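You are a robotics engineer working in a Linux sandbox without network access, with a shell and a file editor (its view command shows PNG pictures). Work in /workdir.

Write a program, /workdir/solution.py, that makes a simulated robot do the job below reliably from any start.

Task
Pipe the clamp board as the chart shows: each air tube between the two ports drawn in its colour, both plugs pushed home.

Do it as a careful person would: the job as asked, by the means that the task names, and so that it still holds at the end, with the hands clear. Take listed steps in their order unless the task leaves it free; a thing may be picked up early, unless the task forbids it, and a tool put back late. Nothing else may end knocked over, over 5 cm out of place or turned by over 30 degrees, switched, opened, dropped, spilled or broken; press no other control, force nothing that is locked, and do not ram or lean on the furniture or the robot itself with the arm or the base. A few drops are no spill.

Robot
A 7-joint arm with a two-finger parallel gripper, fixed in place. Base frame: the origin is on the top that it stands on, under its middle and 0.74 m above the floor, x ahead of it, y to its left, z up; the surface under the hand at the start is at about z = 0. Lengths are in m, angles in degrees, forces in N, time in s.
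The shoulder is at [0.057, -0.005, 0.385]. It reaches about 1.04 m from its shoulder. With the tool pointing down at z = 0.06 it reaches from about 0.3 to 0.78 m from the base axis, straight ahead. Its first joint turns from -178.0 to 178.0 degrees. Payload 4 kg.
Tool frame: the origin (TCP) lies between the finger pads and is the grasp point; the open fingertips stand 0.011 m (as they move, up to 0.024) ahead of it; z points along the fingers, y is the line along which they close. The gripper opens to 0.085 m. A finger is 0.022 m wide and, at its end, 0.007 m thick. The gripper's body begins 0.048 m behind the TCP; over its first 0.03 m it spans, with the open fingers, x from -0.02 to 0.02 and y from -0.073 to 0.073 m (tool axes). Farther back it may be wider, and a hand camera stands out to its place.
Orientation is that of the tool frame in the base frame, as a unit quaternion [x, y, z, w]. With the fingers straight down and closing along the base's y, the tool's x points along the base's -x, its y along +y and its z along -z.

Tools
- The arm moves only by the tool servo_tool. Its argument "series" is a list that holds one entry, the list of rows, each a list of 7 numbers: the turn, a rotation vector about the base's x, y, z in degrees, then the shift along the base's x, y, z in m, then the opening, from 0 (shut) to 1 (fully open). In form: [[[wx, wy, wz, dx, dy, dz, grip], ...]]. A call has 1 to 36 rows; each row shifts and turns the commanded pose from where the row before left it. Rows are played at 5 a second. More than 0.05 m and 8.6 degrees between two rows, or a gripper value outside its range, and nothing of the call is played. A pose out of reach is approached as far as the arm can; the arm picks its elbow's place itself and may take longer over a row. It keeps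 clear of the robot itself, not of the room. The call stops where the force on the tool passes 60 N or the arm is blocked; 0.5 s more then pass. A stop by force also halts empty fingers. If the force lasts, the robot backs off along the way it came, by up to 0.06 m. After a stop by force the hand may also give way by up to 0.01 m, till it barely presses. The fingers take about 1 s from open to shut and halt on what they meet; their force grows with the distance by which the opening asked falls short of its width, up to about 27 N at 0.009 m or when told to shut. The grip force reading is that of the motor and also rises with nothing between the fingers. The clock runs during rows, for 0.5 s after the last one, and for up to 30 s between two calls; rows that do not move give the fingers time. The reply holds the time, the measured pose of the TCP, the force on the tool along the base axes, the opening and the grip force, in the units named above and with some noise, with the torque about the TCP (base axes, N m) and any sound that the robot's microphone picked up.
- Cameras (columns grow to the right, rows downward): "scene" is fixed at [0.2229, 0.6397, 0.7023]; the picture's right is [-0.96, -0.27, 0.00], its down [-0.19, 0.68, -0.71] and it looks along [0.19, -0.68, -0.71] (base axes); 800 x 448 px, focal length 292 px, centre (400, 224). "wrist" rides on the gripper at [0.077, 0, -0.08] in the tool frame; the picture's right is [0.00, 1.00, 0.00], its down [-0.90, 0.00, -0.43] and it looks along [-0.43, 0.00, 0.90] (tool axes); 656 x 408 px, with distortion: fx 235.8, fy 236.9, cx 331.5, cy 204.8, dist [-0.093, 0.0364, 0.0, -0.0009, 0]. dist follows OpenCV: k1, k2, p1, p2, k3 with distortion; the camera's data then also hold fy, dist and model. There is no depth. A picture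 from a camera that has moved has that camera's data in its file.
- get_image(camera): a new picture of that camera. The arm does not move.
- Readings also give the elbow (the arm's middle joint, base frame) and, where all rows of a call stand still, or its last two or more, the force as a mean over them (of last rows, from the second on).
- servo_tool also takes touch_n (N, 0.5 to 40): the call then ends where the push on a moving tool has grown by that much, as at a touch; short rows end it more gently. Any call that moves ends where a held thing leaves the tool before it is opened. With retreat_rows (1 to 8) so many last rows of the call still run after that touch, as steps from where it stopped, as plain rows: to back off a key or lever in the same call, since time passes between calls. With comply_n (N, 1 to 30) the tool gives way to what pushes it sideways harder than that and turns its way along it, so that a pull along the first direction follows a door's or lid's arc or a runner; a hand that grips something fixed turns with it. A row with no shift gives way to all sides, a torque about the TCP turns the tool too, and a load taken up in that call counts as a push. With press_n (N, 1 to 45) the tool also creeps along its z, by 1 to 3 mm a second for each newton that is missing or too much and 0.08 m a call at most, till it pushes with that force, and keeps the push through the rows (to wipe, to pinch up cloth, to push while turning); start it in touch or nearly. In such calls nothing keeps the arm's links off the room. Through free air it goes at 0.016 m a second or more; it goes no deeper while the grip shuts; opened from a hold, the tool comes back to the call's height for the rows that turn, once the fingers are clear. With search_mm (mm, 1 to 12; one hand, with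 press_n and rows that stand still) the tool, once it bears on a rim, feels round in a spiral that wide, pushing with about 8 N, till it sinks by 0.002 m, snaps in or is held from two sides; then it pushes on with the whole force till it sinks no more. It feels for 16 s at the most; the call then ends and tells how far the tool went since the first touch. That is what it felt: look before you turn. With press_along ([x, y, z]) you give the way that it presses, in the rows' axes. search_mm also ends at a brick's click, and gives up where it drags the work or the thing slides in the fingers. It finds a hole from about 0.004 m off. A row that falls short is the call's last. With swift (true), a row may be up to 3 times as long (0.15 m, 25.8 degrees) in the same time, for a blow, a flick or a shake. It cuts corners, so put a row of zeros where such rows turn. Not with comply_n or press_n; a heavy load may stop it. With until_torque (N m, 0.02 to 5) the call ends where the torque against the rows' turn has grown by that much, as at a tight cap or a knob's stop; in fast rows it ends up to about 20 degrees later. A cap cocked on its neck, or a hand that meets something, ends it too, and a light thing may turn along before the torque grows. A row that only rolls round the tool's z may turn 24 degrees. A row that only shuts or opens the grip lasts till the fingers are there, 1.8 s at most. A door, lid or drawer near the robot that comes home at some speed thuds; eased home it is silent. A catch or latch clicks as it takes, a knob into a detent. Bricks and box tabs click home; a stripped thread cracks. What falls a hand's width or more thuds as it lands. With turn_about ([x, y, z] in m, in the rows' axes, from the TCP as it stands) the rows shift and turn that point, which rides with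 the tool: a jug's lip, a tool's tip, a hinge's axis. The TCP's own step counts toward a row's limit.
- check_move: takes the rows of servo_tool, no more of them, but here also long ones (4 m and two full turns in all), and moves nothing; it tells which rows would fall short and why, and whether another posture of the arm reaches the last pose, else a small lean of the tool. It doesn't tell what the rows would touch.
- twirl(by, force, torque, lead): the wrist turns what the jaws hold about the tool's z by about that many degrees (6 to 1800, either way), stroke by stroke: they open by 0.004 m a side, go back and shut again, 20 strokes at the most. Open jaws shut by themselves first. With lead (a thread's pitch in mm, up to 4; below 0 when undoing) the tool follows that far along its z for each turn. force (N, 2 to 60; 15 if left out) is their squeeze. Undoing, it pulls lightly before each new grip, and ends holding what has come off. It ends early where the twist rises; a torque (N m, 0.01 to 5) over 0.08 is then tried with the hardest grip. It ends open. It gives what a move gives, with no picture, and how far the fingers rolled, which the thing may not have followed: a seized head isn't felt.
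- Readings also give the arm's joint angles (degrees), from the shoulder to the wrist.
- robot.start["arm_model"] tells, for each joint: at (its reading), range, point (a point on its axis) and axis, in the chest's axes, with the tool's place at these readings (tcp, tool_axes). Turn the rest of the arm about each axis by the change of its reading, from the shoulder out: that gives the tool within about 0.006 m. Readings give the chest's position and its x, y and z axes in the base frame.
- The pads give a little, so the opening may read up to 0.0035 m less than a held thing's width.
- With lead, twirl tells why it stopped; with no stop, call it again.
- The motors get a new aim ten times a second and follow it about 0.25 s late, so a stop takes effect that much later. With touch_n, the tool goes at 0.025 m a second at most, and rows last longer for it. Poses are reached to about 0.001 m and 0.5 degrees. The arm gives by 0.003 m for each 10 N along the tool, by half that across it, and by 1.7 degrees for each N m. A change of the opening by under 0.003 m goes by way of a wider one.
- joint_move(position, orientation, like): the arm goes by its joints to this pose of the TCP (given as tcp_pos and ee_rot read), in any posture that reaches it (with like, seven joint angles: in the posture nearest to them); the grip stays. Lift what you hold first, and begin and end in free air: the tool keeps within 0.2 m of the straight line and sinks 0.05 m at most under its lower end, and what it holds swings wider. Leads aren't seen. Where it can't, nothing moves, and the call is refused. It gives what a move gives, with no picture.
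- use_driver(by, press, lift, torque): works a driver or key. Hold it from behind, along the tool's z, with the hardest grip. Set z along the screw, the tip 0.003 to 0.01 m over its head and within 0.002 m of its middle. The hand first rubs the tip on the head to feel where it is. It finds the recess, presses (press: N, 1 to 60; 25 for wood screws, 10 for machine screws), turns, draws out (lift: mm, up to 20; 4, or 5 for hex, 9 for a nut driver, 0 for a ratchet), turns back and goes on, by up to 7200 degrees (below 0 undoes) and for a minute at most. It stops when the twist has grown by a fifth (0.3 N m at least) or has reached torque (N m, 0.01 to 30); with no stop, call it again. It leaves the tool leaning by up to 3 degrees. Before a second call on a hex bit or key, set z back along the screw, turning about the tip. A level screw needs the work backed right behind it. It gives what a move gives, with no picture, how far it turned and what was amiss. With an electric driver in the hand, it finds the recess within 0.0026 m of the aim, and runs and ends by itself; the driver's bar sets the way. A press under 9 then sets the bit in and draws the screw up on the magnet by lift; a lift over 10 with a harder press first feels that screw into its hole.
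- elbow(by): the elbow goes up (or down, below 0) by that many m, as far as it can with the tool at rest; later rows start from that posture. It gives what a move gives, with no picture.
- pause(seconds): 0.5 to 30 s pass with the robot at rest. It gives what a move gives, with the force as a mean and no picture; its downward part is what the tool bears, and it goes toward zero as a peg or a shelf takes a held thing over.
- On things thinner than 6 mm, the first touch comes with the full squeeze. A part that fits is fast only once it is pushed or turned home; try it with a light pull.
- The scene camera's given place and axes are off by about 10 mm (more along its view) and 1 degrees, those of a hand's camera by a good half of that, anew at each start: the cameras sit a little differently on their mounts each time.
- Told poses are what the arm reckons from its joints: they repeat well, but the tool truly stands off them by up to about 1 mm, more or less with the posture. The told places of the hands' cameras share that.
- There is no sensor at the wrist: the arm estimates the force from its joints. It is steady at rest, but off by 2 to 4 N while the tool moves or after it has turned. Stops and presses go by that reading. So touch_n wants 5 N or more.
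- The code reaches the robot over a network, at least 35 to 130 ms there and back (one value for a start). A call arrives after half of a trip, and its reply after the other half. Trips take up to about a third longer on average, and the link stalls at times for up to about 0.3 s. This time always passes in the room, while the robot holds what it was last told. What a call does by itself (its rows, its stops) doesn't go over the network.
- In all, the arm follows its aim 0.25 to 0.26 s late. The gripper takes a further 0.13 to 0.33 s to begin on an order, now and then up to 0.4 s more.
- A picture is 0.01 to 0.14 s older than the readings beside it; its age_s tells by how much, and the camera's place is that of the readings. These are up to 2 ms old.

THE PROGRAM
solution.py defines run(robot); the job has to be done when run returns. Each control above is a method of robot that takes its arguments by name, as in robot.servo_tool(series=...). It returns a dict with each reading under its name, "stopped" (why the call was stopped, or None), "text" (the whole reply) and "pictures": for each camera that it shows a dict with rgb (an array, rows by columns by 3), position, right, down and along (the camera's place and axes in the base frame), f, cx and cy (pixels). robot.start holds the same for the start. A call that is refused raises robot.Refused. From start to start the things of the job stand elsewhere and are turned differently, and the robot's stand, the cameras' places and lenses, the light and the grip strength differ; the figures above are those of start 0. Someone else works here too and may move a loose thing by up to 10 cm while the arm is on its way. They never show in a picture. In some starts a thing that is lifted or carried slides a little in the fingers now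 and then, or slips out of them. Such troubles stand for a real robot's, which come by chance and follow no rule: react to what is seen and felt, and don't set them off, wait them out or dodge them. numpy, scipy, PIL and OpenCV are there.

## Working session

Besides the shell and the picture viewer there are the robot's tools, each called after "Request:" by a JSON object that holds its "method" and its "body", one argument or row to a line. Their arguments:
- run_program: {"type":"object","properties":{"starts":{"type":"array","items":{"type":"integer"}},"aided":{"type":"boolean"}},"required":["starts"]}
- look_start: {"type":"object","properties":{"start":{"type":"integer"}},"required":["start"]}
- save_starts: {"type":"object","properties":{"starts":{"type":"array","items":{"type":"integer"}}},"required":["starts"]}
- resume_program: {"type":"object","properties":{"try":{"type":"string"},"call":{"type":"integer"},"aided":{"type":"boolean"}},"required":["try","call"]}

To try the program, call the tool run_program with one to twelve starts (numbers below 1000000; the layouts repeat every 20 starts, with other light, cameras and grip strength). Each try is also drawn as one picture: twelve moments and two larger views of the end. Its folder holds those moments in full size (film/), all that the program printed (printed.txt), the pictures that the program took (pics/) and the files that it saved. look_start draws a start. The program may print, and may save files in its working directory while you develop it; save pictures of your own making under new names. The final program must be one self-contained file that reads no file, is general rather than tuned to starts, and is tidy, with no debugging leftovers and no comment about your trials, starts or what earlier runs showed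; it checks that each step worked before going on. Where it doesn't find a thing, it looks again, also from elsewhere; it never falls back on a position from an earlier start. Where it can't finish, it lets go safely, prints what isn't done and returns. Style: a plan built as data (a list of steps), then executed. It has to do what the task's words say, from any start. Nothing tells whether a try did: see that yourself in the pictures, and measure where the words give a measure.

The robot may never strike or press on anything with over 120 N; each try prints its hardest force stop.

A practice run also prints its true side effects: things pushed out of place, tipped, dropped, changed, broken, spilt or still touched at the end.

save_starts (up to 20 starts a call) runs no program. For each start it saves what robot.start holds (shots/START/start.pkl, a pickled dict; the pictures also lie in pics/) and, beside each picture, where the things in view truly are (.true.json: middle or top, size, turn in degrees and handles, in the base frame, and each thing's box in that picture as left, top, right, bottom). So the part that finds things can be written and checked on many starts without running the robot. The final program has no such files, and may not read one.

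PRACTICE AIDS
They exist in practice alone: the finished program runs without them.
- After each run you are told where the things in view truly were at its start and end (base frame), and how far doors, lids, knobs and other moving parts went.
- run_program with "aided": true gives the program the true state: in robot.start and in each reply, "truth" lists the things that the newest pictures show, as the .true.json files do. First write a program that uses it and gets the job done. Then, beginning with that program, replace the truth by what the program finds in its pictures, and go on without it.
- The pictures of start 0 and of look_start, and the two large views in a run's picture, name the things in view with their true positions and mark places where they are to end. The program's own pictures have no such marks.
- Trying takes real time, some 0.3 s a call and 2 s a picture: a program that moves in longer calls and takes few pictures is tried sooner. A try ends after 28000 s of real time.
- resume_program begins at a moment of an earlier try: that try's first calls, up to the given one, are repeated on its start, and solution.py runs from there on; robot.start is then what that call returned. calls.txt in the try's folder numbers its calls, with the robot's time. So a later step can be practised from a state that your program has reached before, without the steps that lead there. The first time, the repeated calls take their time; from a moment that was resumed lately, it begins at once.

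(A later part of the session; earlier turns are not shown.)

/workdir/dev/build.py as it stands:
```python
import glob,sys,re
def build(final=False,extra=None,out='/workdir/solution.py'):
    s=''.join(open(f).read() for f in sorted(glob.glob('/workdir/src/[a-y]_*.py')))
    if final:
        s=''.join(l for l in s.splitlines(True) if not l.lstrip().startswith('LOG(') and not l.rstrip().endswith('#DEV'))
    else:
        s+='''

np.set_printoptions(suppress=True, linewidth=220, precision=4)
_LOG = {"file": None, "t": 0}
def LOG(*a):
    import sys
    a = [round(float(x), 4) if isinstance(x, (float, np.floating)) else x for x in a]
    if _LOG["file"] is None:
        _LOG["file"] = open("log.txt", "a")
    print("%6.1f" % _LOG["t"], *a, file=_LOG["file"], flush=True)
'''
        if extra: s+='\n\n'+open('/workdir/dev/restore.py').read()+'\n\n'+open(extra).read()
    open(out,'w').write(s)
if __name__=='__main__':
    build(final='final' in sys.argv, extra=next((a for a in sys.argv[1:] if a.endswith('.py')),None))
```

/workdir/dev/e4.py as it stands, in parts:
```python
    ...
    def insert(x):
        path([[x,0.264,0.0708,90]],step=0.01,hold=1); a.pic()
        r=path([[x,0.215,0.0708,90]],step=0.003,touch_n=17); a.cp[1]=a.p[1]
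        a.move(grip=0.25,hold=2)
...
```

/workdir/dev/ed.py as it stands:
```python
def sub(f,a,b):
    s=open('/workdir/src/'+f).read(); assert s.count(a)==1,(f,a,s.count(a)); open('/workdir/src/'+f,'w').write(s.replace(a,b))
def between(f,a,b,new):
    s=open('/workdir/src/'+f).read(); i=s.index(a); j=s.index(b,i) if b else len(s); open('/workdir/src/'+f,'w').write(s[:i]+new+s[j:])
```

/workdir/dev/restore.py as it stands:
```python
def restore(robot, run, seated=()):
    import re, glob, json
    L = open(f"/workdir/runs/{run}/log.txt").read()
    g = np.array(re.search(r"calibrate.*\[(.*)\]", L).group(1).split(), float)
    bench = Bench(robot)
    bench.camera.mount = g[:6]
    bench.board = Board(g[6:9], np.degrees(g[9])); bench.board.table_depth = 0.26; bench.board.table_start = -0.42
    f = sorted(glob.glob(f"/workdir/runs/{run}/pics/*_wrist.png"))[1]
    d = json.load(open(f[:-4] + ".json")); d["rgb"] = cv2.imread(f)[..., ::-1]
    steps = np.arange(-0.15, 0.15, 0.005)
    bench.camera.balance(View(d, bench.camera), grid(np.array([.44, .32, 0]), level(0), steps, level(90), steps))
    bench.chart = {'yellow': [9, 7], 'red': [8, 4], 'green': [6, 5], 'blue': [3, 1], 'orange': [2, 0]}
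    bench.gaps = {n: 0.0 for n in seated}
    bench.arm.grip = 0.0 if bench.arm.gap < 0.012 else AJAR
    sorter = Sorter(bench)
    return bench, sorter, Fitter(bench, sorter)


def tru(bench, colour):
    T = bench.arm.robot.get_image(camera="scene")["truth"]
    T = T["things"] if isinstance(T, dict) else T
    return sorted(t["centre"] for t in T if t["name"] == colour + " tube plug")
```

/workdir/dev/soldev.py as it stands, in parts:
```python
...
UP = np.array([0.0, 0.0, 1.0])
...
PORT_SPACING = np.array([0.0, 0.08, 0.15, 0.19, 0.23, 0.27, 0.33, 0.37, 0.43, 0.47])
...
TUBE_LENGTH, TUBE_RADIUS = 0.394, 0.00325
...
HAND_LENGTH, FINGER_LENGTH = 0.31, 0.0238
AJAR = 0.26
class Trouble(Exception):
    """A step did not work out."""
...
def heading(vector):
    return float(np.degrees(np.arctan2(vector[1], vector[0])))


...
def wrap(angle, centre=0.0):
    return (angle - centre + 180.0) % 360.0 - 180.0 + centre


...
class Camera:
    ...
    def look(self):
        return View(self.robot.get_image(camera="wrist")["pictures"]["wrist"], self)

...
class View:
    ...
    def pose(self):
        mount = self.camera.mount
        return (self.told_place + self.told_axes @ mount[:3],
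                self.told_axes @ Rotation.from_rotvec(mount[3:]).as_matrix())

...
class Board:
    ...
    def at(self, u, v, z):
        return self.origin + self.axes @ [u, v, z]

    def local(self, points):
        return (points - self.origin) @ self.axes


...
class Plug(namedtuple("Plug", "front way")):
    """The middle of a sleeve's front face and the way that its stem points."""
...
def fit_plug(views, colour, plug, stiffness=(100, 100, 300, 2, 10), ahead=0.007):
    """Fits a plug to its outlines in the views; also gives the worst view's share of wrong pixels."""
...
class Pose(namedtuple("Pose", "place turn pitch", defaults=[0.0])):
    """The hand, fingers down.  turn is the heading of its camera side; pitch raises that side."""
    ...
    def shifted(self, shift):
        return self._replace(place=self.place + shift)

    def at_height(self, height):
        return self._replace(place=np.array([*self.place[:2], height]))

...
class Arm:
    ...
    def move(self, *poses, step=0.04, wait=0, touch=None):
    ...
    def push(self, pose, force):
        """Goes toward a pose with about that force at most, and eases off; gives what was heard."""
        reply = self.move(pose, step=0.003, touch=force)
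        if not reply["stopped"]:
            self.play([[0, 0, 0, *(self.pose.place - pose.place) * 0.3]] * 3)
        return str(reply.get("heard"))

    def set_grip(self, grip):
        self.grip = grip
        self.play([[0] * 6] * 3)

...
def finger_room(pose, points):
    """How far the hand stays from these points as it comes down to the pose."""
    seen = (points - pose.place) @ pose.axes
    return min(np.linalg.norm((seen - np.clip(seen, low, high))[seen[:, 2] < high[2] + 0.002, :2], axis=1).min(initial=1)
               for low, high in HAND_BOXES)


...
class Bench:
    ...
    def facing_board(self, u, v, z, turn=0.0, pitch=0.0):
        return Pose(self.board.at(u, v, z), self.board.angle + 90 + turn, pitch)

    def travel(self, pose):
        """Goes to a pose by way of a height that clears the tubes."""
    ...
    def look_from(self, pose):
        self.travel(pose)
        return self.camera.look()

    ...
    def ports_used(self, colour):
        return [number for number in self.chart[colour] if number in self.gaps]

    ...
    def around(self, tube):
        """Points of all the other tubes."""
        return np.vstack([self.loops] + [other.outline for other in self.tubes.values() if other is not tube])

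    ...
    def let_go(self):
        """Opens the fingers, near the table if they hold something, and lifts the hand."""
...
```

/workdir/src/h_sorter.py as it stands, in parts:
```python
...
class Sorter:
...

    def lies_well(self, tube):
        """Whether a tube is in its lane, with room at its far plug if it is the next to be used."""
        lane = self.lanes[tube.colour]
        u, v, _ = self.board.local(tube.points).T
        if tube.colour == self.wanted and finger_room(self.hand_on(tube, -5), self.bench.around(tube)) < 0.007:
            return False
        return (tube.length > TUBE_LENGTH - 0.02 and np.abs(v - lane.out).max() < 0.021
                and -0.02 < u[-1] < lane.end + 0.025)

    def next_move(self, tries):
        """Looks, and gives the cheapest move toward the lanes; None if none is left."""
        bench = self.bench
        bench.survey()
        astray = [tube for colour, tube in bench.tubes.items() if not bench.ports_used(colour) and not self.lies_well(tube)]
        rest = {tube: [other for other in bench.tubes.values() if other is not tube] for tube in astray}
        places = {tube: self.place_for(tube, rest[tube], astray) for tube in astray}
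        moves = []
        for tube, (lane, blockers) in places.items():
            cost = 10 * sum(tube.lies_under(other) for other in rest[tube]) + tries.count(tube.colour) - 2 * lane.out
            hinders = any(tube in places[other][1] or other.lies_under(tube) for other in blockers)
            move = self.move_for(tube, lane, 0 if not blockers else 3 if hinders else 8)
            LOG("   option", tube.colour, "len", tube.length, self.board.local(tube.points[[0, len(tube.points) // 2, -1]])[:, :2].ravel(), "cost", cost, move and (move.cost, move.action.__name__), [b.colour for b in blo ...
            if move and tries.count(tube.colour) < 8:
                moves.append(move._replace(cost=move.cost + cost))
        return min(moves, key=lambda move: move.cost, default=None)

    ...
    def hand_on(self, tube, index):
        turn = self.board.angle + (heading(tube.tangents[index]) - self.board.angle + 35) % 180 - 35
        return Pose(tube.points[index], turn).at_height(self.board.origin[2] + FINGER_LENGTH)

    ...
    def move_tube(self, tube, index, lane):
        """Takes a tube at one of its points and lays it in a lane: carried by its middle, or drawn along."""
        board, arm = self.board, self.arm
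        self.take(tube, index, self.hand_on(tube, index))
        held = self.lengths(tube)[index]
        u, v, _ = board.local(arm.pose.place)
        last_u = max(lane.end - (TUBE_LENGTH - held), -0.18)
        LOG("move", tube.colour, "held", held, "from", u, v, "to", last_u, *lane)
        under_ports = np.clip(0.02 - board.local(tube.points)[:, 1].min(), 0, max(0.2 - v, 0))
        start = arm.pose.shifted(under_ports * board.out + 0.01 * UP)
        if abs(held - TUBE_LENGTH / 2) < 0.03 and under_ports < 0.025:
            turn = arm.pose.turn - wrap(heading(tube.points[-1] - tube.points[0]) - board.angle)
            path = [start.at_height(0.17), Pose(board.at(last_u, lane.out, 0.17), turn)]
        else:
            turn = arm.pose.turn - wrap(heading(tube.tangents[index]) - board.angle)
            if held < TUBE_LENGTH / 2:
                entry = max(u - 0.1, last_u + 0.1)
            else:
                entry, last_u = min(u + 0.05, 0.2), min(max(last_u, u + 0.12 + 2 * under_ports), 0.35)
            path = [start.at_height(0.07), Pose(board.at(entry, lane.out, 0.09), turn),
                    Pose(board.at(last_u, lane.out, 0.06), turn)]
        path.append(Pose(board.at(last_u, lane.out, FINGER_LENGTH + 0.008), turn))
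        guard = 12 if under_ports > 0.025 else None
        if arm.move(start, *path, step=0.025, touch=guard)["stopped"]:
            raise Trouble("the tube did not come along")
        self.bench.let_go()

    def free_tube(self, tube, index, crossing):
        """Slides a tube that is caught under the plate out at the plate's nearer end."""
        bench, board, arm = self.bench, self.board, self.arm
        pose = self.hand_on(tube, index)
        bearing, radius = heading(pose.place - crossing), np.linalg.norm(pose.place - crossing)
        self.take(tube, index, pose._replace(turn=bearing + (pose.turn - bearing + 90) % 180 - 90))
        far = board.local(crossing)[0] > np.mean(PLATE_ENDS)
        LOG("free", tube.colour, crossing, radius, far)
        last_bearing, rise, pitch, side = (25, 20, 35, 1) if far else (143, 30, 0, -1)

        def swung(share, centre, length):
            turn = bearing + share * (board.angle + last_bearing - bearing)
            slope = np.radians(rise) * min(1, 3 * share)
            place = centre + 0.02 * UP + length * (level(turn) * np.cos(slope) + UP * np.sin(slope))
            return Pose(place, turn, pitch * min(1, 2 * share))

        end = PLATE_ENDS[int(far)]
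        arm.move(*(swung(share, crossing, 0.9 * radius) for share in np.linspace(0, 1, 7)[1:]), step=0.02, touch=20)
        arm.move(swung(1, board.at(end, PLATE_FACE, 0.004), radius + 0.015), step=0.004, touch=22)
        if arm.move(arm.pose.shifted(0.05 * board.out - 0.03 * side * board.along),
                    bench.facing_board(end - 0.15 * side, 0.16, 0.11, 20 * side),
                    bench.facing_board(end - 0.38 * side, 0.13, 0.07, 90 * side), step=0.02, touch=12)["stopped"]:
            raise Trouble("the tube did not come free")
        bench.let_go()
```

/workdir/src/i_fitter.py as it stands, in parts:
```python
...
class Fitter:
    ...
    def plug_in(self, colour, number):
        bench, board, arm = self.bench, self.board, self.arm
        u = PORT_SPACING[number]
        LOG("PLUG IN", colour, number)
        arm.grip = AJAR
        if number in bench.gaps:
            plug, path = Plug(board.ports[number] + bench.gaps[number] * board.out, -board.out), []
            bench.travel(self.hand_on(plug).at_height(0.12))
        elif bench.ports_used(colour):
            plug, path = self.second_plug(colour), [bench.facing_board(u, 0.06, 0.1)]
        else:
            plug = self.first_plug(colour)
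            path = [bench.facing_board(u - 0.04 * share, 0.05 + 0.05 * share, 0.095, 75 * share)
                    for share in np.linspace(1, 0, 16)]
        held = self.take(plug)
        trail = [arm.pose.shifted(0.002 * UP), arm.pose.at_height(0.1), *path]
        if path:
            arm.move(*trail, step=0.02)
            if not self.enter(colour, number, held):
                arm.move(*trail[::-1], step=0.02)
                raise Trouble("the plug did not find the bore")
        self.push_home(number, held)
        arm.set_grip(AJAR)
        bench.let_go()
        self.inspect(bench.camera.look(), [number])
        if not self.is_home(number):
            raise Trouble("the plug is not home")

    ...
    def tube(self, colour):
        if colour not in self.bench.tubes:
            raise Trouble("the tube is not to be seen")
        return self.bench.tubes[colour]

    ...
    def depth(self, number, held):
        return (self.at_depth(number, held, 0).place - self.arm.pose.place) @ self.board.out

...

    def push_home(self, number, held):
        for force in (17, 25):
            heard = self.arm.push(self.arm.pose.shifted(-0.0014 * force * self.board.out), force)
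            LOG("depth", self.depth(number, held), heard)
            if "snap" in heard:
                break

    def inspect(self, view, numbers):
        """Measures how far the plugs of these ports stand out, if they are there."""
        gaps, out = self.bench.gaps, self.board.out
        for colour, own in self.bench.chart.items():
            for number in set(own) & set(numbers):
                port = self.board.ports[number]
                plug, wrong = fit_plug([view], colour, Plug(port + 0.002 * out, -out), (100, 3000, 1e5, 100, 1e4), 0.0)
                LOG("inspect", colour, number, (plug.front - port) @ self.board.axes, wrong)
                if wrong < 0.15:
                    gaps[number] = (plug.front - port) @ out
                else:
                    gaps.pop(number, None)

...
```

```bash
cd /workdir && python3 - <<'E'
import sys; sys.path.insert(0,'dev')
from ed import *
between('h_sorter.py','        start = arm.pose.shifted(under_ports','    def free_tube','''        start = arm.pose.shifted(under_ports * board.out + 0.01 * UP)
        if abs(held - TUBE_LENGTH / 2) < 0.03 and under_ports < 0.025:
            # The hanging ends touch down well inside the table's edge, so that they cannot roll over it.
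            turn = arm.pose.turn - wrap(heading(tube.points[-1] - tube.points[0]) - board.angle)
            path = [start.at_height(0.19), Pose(board.at(last_u, min(lane.out, board.table_depth - 0.05), 0.19), turn)]
        else:
            turn = arm.pose.turn - wrap(heading(tube.tangents[index]) - board.angle)
            if held < TUBE_LENGTH / 2:
                entry = max(u - 0.1, last_u + 0.1)
            else:
                entry, last_u = min(u + 0.05, 0.2), min(max(last_u, u + 0.12 + 2 * under_ports), 0.35)
            path = [start.at_height(0.07), Pose(board.at(entry, lane.out, 0.09), turn),
                    Pose(board.at(last_u, lane.out, 0.06), turn)]
        guard = 12 if under_ports > 0.025 else None
        if arm.move(start, *path, step=0.02, wait=3, touch=guard)["stopped"]:
            raise Trouble("the tube did not come along")
        arm.move(Pose(board.at(last_u, lane.out, FINGER_LENGTH + 0.008), turn), step=0.012)
        self.bench.let_go()

''')
between('h_sorter.py','    def lies_well','    def next_move','''    def lies_well(self, tube, tries):
        """Whether a tube is in its lane, with room at its far plug if it is the next to be used.

        A bent tube gets more leeway with each try.
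        """
        lane = self.lanes[tube.colour]
        u, v, _ = self.board.local(tube.points).T
        if tube.colour == self.wanted and finger_room(self.hand_on(tube, -5), self.bench.around(tube)) < 0.007:
            return False
        return (tube.length > TUBE_LENGTH - 0.02 and np.abs(v - lane.out).max() < 0.021 + 0.004 * max(tries - 1, 0)
                and v.max() < self.board.table_depth - 0.01 and -0.02 < u[-1] < lane.end + 0.025)

''')
sub('h_sorter.py','''        astray = [tube for colour, tube in bench.tubes.items() if not bench.ports_used(colour) and not self.lies_well(tube)]
''','''        astray = [tube for colour, tube in bench.tubes.items()
                  if not bench.ports_used(colour) and not self.lies_well(tube, tries.count(colour))]
''')
between('i_fitter.py','    def push_home','    def inspect','''    def push_home(self, number, held):
        """Pushes until the plug snaps in, and once more to set it against its stop."""
        arm, out = self.arm, self.board.out
        for force in (17, 25):
            heard = arm.push(arm.pose.shifted(-0.0014 * force * out), force)
            LOG("depth", self.depth(number, held), heard)
            if "snap" in heard:
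                break
        arm.push(arm.pose.shifted(-0.006 * out), 12)
        LOG("seat", self.depth(number, held))

''')
E
cat > dev/x6.py <<'E'
def run(robot):
    if robot.start["time"] > 300:
        bench, sorter, fitter = restore(robot, "020_start21"); arm = bench.arm; board = bench.board
        print(tru(bench, "blue"))
        for _ in range(2):
            arm.push(arm.pose.shifted(-0.006 * board.out), 12)
            print(tru(bench, "blue"), arm.pose)
        bench.let_go()
        fitter.inspect(bench.camera.look(), [3])
        return
    bench, sorter, fitter = restore(robot, "020_start27"); arm = bench.arm; board = bench.board
    m = sorter.next_move([])
    m.action(*m.arguments)
    print(tru(bench, "yellow"))
E
python3 dev/build.py dev/x6.py; grep -n " 574.9 s" runs/020_start21/calls.txt;  grep -n " 61.0 s" runs/020_start27/calls.txt
```

```text
363:363 574.9 s servo_tool
40:40 61.0 s servo_tool
```

Request:
{"method": "resume_program", "body": {
  "try": "020_start27",
  "call": 40,
  "aided": true
}}

```text
start 27: the program ran to its end; ended at 84 s after 14 calls; force stops 0; side effects: none; picture: runs/023_start27/film.png
truly, at the start (base frame, m): green air tube middle [0.747, 0.422, 0.004]; green tube plug middle [0.932, 0.396, 0.005], turned -94.0 degrees; green tube plug middle [0.563, 0.456, 0.005], turned 76.0 degrees; red air tube middle [0.157, 0.372, 0.004]; red tube plug middle [0.344, 0.357, 0.005], turned -91.0 degrees; red tube plug middle [-0.028, 0.395, 0.005], turned 77.0 degrees; orange air tube middle [0.703, 0.277, 0.004]; orange tube plug middle [0.89, 0.281, 0.005], turned -84.0 degrees; orange tube plug middle [0.516, 0.28, 0.005], turned 85.0 degrees; yellow air tube middle [0.248, 0.316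, 0.004]; yellow tube plug middle [0.43, 0.36, 0.005], turned -72.0 degrees; yellow tube plug middle [0.064, 0.281, 0.005], turned 97.0 degrees; blue air tube middle [0.626, 0.351, 0.004]; blue tube plug middle [0.808, 0.395, 0.005], turned -73.0 degrees; blue tube plug middle [0.442, 0.316, 0.005], turned 99.0 degrees
truly, at the end (base frame, m): green air tube middle [0.747, 0.422, 0.004]; green tube plug middle [0.932, 0.396, 0.005], turned -94.0 degrees; green tube plug middle [0.563, 0.456, 0.005], turned 76.0 degrees; red air tube middle [0.157, 0.372, 0.004]; red tube plug middle [0.344, 0.357, 0.005], turned -91.0 degrees; red tube plug middle [-0.028, 0.395, 0.005], turned 77.0 degrees; orange air tube middle [0.701, 0.307, 0.004]; orange tube plug middle [0.885, 0.283, 0.005], turned -107.0 degrees; orange tube plug middle [0.516, 0.293, 0.005], turned 103.0 degrees; yellow air tube middle [0.236, 0.454, 0.004]; yellow tube plug middle [0.423, 0.442, 0.006], turned -95.0 degrees; yellow tube plug middle [0.049, 0.466, 0.006], turned 88.0 degrees; blue air tube middle [0.626, 0.351, 0.004]; blue tube plug middle [0.808, 0.395, 0.005], turned -73.0 degrees; blue tube plug middle [0.442, 0.316, 0.005], turned 99.0 degrees
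[[0.049, 0.466, 0.006], [0.423, 0.442, 0.006]]
```

Request:
{"method": "resume_program", "body": {
  "try": "020_start21",
  "call": 363,
  "aided": true
}}

```text
start 21: the program ran to its end; ended at 588 s after 12 calls; force stops 0; side effects: none; picture: runs/024_start21/film.png
truly, at the start (base frame, m): green air tube middle [0.75, 0.393, 0.004]; green tube plug middle [0.563, 0.392, 0.005], turned 87.0 degrees; red air tube middle [0.179, 0.367, 0.004]; red tube plug middle [0.358, 0.423, 0.005], turned -69.0 degrees; red tube plug middle [-0.002, 0.319, 0.005], turned 99.0 degrees; orange air tube middle [0.648, 0.367, 0.004]; orange tube plug middle [0.834, 0.346, 0.005], turned -92.0 degrees; orange tube plug middle [0.463, 0.396, 0.005], turned 77.0 degrees; yellow air tube middle [0.266, 0.283, 0.004]; yellow tube plug middle [0.452, 0.308, 0.005], turned -78.0 degrees; yellow tube plug middle [0.08, 0.267, 0.005], turned 91.0 degrees; blue air tube middle [0.67, 0.277, 0.004]; blue tube plug middle [0.857, 0.289, 0.005], turned -83.0 degrees; blue tube plug middle [0.483, 0.274, 0.005], turned 89.0 degrees
truly, at the end (base frame, m): green air tube middle [0.558, 0.338, 0.044]; green tube plug middle [0.59, 0.238, 0.05], turned 180.0 degrees; green tube plug middle [0.53, 0.238, 0.05], turned -180.0 degrees; red air tube middle [0.59, 0.326, 0.042]; red tube plug middle [0.69, 0.238, 0.05], turned -177.0 degrees; orange air tube middle [0.094, 0.302, 0.004]; orange tube plug middle [0.281, 0.302, 0.005], turned -94.0 degrees; orange tube plug middle [-0.093, 0.298, 0.005], turned 94.0 degrees; yellow air tube middle [0.68, 0.335, 0.039]; yellow tube plug middle [0.73, 0.238, 0.05], turned 179.0 degrees; yellow tube plug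 middle [0.63, 0.238, 0.05], turned -4.0 degrees; blue air tube middle [0.355, 0.419, 0.004]; blue tube plug middle [0.524, 0.338, 0.005], turned 64.0 degrees; blue tube plug middle [0.18, 0.482, 0.005], turned -108.0 degrees
[[0.187, 0.442, 0.005], [0.45, 0.24, 0.05]]
[[0.187, 0.443, 0.005], [0.45, 0.24, 0.05]] Pose(place=array([0.4494, 0.2477, 0.0697]), turn=90.32416455547356, pitch=np.float64(0.0009169947327420341))
[[0.187, 0.443, 0.005], [0.45, 0.24, 0.05]] Pose(place=array([0.4493, 0.2475, 0.0698]), turn=90.40474217740169, pitch=np.float64(0.24266062488830953))
```

```bash
cd /workdir && cut -c1-230 runs/024_start21/log.txt; grep -h -B1 " depth .* snap" runs/020_start2[158]/log.txt | grep "      at" | cut -c1-100 | head -30
```

```text
 576.3       at [0.4492 0.2475 0.07  ] 90.5 0.6 F [-0.6, 4.9, -1.3] gap 0.0099   {'touch_n': 12} elbow [0.3521, 0.133, 0.657] J [25, 50, -10, 104, 16, 27, 45]
 577.5       at [0.4494 0.2477 0.0697] 90.3 0.0 F [-0.4, -3.8, 2.1] gap 0.0099    elbow [0.3519, 0.1351, 0.656] J [26, 50, -10, 103, 15, 28, 45]
 578.7       at [0.4491 0.2474 0.07  ] 90.5 0.8 F [-0.7, 5.4, -2.4] gap 0.0099   {'touch_n': 12} elbow [0.352, 0.132, 0.6581] J [25, 50, -10, 104, 16, 27, 45]
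 579.9       at [0.4493 0.2475 0.0698] 90.4 0.2 F [0.1, 1.2, -1.6] gap 0.0099    elbow [0.3509, 0.1352, 0.6568] J [26, 50, -10, 104, 16, 27, 44]
 583.1       at [0.449  0.3102 0.0703] 90.4 0.2 F [-1.6, -1.2, 1.2] gap 0.0099  pop {'touch_n': 15} elbow [0.3439, 0.172, 0.643] J [32, 52, -10, 96, 14, 32, 40]
 585.1       at [0.4496 0.3106 0.0405] 90.4 0.2 F [1.4, -0.6, -1.5] gap 0.0099   {'touch_n': 10} elbow [0.3551, 0.1829, 0.623] J [33, 56, -9, 96, 15, 29, 40]
 586.7       at [0.4496 0.3106 0.0404] 90.4 0.2 F [1.4, -0.5, -1.9] gap 0.0224    elbow [0.3551, 0.183, 0.622] J [33, 56, -9, 96, 15, 29, 40]
 588.2       at [0.4491 0.3105 0.1202] 90.3 0.4 F [0.7, -0.3, -1.2] gap 0.0224    elbow [0.3251, 0.153, 0.6742] J [31, 47, -12, 96, 13, 38, 41]
 588.2 inspect blue 3 [ 0.0001 -0.0262  0.    ] 0.4021
 323.2       at [0.7292 0.2468 0.0688] 90.1 0.7 F [3.1, 4.9, -4.2] gap 0.0099    elbow [0.463, 0.096
 361.1       at [0.6294 0.2477 0.0699] 90.2 0.7 F [3.0, 2.3, -1.2] gap 0.0099    elbow [0.3999, 0.15
 398.5       at [0.6893 0.2471 0.0693] 89.9 0.8 F [1.5, 1.7, -2.4] gap 0.0099 stopped in row 8: the 
 431.5       at [0.4895 0.2467 0.0696] 90.2 0.6 F [-0.3, 1.1, -0.8] gap 0.0099 stopped in row 8: the
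 488.0       at [0.5893 0.2459 0.0699] 90.0 0.6 F [1.2, 0.6, 1.1] gap 0.0096 stopped in row 8: the f
 517.7       at [0.5289 0.2473 0.0698] 90.5 0.9 F [-0.5, 4.3, 0.3] gap 0.0099 stopped in row 8: the 
 574.9       at [0.4493 0.2478 0.07  ] 90.5 0.3 F [1.5, -2.3, -2.0] gap 0.0099 stopped in row 7: the
 608.2       at [0.3393 0.2455 0.07  ] 90.3 0.8 F [1.6, 1.3, -0.5] gap 0.0096 stopped in row 8: the 
 667.0       at [0.4095 0.2459 0.0701] 90.2 0.7 F [1.0, 0.9, 0.4] gap 0.0096 stopped in row 8: the f
 703.1       at [0.2595 0.2461 0.0692] 90.4 0.8 F [-1.7, 2.5, 0.5] gap 0.0099 stopped in row 8: the 
 252.8       at [0.7294 0.2476 0.0695] 90.6 0.6 F [1.5, 1.8, 0.3] gap 0.0097 stopped in row 8: the f
 286.8       at [0.6295 0.2474 0.07  ] 90.4 0.7 F [0.2, 1.8, -1.3] gap 0.0099 stopped in row 8: the 
 343.5       at [0.6896 0.2476 0.0694] 90.2 0.2 F [1.3, 1.1, -0.1] gap 0.0097 stopped in row 8: the 
 377.0       at [0.4894 0.247  0.0703] 90.4 0.8 F [0.5, 2.6, -0.2] gap 0.0099 stopped in row 8: the 
 434.6       at [0.5896 0.2473 0.0689] 90.2 0.5 F [0.2, 2.4, -1.7] gap 0.0097 stopped in row 8: the 
 470.1       at [0.5297 0.2461 0.0694] 90.4 0.8 F [-0.8, 1.6, -1.4] gap 0.0097 stopped in row 8: the
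 527.7       at [0.4498 0.2467 0.0694] 90.3 1.0 F [1.0, 1.2, -1.9] gap 0.0099 stopped in row 8: the 
 563.7       at [0.3394 0.2463 0.0696] 90.3 1.7 F [0.6, 2.1, 0.9] gap 0.0097 stopped in row 8: the f
 628.1       at [0.4096 0.2461 0.0703] 90.4 0.7 F [0.7, 1.4, -1.7] gap 0.0097 stopped in row 8: the 
 660.6       at [0.2595 0.2463 0.0693] 90.2 0.5 F [-0.3, 1.1, -1.3] gap 0.0099 stopped in row 7: the
 348.5       at [0.7297 0.2473 0.0703] 90.2 0.7 F [-0.3, 1.4, 0.8] gap 0.0095 stopped in row 8: the 
 384.1       at [0.6299 0.2471 0.0692] 90.2 0.6 F [0.5, 2.8, -2.5] gap 0.01 stopped in row 8: the fo
 443.6       at [0.6894 0.2477 0.0691] 90.3 0.1 F [2.9, -0.1, 0.2] gap 0.0095    elbow [0.424, 0.157
 479.6       at [0.4897 0.246  0.0694] 90.3 0.5 F [-0.9, -0.5, -0.8] gap 0.01 stopped in row 8: the 
 542.3       at [0.5897 0.2466 0.0696] 90.3 1.0 F [1.3, 1.8, -1.7] gap 0.0095 stopped in row 8: the 
 574.2       at [0.5298 0.2465 0.0696] 90.2 0.6 F [1.7, 0.7, -0.5] gap 0.01 stopped in row 8: the fo
 635.2       at [0.4499 0.2471 0.0691] 90.0 0.5 F [0.9, 1.9, -2.1] gap 0.0095 stopped in row 8: the 
 667.9       at [0.3398 0.2464 0.0698] 90.2 0.7 F [1.0, -0.6, -0.8] gap 0.01 stopped in row 8: the f
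 726.2       at [0.4098 0.2474 0.0689] 90.1 1.1 F [0.6, 0.6, -1.7] gap 0.01 stopped in row 8: the fo
 757.8       at [0.2596 0.246  0.0703] 90.4 0.8 F [-1.1, 1.5, -1.0] gap 0.0095 stopped in row 8: the
```

```bash
cd /workdir && cat > dev/x6.py <<'E'
def run(robot):
    bench, sorter, fitter = restore(robot, "020_start21"); arm = bench.arm; board = bench.board
    print(tru(bench, "blue"))
    for f in (17, 17, 25):
        print(arm.push(arm.pose.shifted(-0.0014 * f * board.out), f))
        print(tru(bench, "blue"), arm.pose.place)
    arm.set_grip(AJAR)
    bench.let_go()
    fitter.inspect(bench.camera.look(), [3])
E
python3 dev/build.py dev/x6.py
```

```text
(no output)
```

Request:
{"method": "resume_program", "body": {
  "try": "020_start21",
  "call": 363,
  "aided": true
}}

```text
start 21: the program ran to its end; ended at 584 s after 10 calls; force stops 0; side effects: none; picture: runs/025_start21/film.png
truly, at the start (base frame, m): green air tube middle [0.75, 0.393, 0.004]; green tube plug middle [0.563, 0.392, 0.005], turned 87.0 degrees; red air tube middle [0.179, 0.367, 0.004]; red tube plug middle [0.358, 0.423, 0.005], turned -69.0 degrees; red tube plug middle [-0.002, 0.319, 0.005], turned 99.0 degrees; orange air tube middle [0.648, 0.367, 0.004]; orange tube plug middle [0.834, 0.346, 0.005], turned -92.0 degrees; orange tube plug middle [0.463, 0.396, 0.005], turned 77.0 degrees; yellow air tube middle [0.266, 0.283, 0.004]; yellow tube plug middle [0.452, 0.308, 0.005], turned -78.0 degrees; yellow tube plug middle [0.08, 0.267, 0.005], turned 91.0 degrees; blue air tube middle [0.67, 0.277, 0.004]; blue tube plug middle [0.857, 0.289, 0.005], turned -83.0 degrees; blue tube plug middle [0.483, 0.274, 0.005], turned 89.0 degrees
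truly, at the end (base frame, m): green air tube middle [0.558, 0.338, 0.044]; green tube plug middle [0.59, 0.238, 0.05], turned 180.0 degrees; green tube plug middle [0.53, 0.238, 0.05], turned -180.0 degrees; red air tube middle [0.59, 0.326, 0.042]; red tube plug middle [0.69, 0.238, 0.05], turned -177.0 degrees; red tube plug middle [0.49, 0.238, 0.05], turned 180.0 degrees; orange air tube middle [0.094, 0.302, 0.004]; orange tube plug middle [0.281, 0.302, 0.005], turned -94.0 degrees; orange tube plug middle [-0.093, 0.298, 0.005], turned 94.0 degrees; yellow air tube middle [0.68, 0.335, 0.039]; yellow tube plug middle [0.63, 0.238, 0.05], turned -4.0 degrees; blue air tube middle [0.354, 0.375, 0.027]; blue tube plug middle [0.45, 0.238, 0.05], turned -179.0 degrees; blue tube plug middle [0.188, 0.443, 0.005], turned 79.0 degrees
[[0.187, 0.442, 0.005], [0.45, 0.24, 0.05]]
None
[[0.188, 0.443, 0.005], [0.45, 0.238, 0.051]] [0.4495 0.246  0.07  ]
None
[[0.188, 0.443, 0.005], [0.45, 0.238, 0.051]] [0.4495 0.2459 0.0701]
None
[[0.188, 0.443, 0.005], [0.45, 0.238, 0.051]] [0.4491 0.2406 0.0706]
```

```bash
cd /workdir && cut -c1-230 runs/025_start21/log.txt
```

```text
 577.1       at [0.4495 0.246  0.07  ] 90.3 0.7 F [0.4, -1.0, 1.4] gap 0.0099 stopped in row 7: the force on the tool changed by as much as was asked; the commanded pos  {'touch_n': 17} elbow [0.352, 0.1308, 0.6571] J [25, 50, -10
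 578.9       at [0.4495 0.2459 0.0701] 90.4 0.9 F [-0.8, 1.2, -2.3] gap 0.0099 stopped in row 6: the force on the tool changed by as much as was asked; the commanded pos  {'touch_n': 17} elbow [0.3522, 0.1299, 0.658] J [25, 50, -1
 581.4       at [0.4491 0.2406 0.0706] 91.0 2.0 F [1.4, 2.1, -1.1] gap 0.0099 stopped in row 9: the force on the tool changed by as much as was asked; the commanded pos  {'touch_n': 25} elbow [0.3562, 0.12, 0.659] J [23, 49, -11, 
 583.1       at [0.4491 0.2406 0.0706] 91.0 2.0 F [0.7, 0.6, -0.9] gap 0.0229    elbow [0.3562, 0.12, 0.659] J [23, 49, -11, 105, 16, 26, 46]
 584.2       at [0.449  0.2414 0.1208] 91.0 1.9 F [0.2, -0.4, 0.2] gap 0.0224    elbow [0.3311, 0.1, 0.6909] J [21, 44, -14, 105, 15, 32, 47]
 584.2 inspect blue 3 [ 0.0001 -0.0014 -0.    ] 0.002
```

```bash
cd /workdir && python3 - <<'E'
import sys; sys.path.insert(0,'dev')
from ed import *
between('i_fitter.py','    def push_home','    def inspect','''    def push_home(self):
        """Pushes twice, to snap the plug in and to set it against its stop; harder if no snap was heard."""
        def push(force):
            return self.arm.push(self.arm.pose.shifted(-0.0014 * force * self.board.out), force)

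        if "snap" not in push(17) + push(17):
            LOG("nosnap")
            push(25)

''')
sub('i_fitter.py','''        self.push_home(number, held)
''','''        self.push_home()
        LOG("depth", self.depth(number, held), "end")
''')
sub('i_fitter.py','''        if number in bench.gaps:
            plug, path = Plug(board.ports[number] + bench.gaps[number] * board.out, -board.out), []
            bench.travel(self.hand_on(plug).at_height(0.12))
''','''        if number in bench.gaps:
            self.inspect([number])
        if number in bench.gaps:
            plug, path = Plug(board.ports[number] + bench.gaps[number] * board.out, -board.out), []
''')
sub('i_fitter.py','''        self.inspect(bench.camera.look(), [number])
''','''        self.inspect([number])
''')
between('i_fitter.py','    def inspect',None,'''    def inspect(self, numbers):
        """Measures how far the plugs of these ports stand out, if they are there."""
        bench, out = self.bench, self.board.out
        view = bench.look_from(bench.facing_board(PORT_SPACING[numbers].mean(), 0.0175, 0.125))
        for colour, own in bench.chart.items():
            for number in set(own) & set(numbers):
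                port = self.board.ports[number]
                plug, wrong = fit_plug([view], colour, Plug(port + 0.002 * out, -out), (100, 3000, 1e5, 100, 1e4), 0.0)
                LOG("inspect", colour, number, (plug.front - port) @ self.board.axes, wrong)
                if wrong < 0.15:
                    bench.gaps[number] = (plug.front - port) @ out
                else:
                    bench.gaps.pop(number, None)

    def check(self):
        for numbers in ([0, 1], [2, 3, 4, 5], [6, 7], [8, 9]):
            self.inspect(numbers)
''')
E
python3 dev/build.py; cat dev/cover.py
```

```text
import sys; sys.path.insert(0,'/workdir/dev')
from off import *
B=bench_for('016_start34'); so=S.Sorter(B); B.loops=np.empty((0,3)); rng=np.random.default_rng(0); n=0; bad=[]
while n<250:
    T=truth(rng.integers(20)); c=rng.choice(list(COL))
    P=sorted(t['centre'][:2] for t in T if t['name']==c+' tube plug'); m=[t['centre'][:2] for t in T if t['name']==c+' air tube']
    if len(P)<2: continue
    A=np.array([P[0],m[0],P[1]]); A[[0,2]]+=(A[[0,2]]-A[1])*.055; A=np.c_[A,[.004]*3]+rng.uniform(.03,.1)*S.level(rng.uniform(0,360))
    pts=S.respace(A,.004); L=B.board.local(pts)
    if L[:,1].max()>.25 or ((L[:,1]<-.012)&(L[:,0]<.52)).any(): continue
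    n+=1; t=S.Tube(c,pts[L[:,1]>-.05],None); B.tubes={c:t}
    if so.move_for(t,so.lanes[c],0) is None: bad.append(L[[0,50,-1],:2].ravel())
print(len(bad),'of',n); print(np.array(bad).round(3))
```

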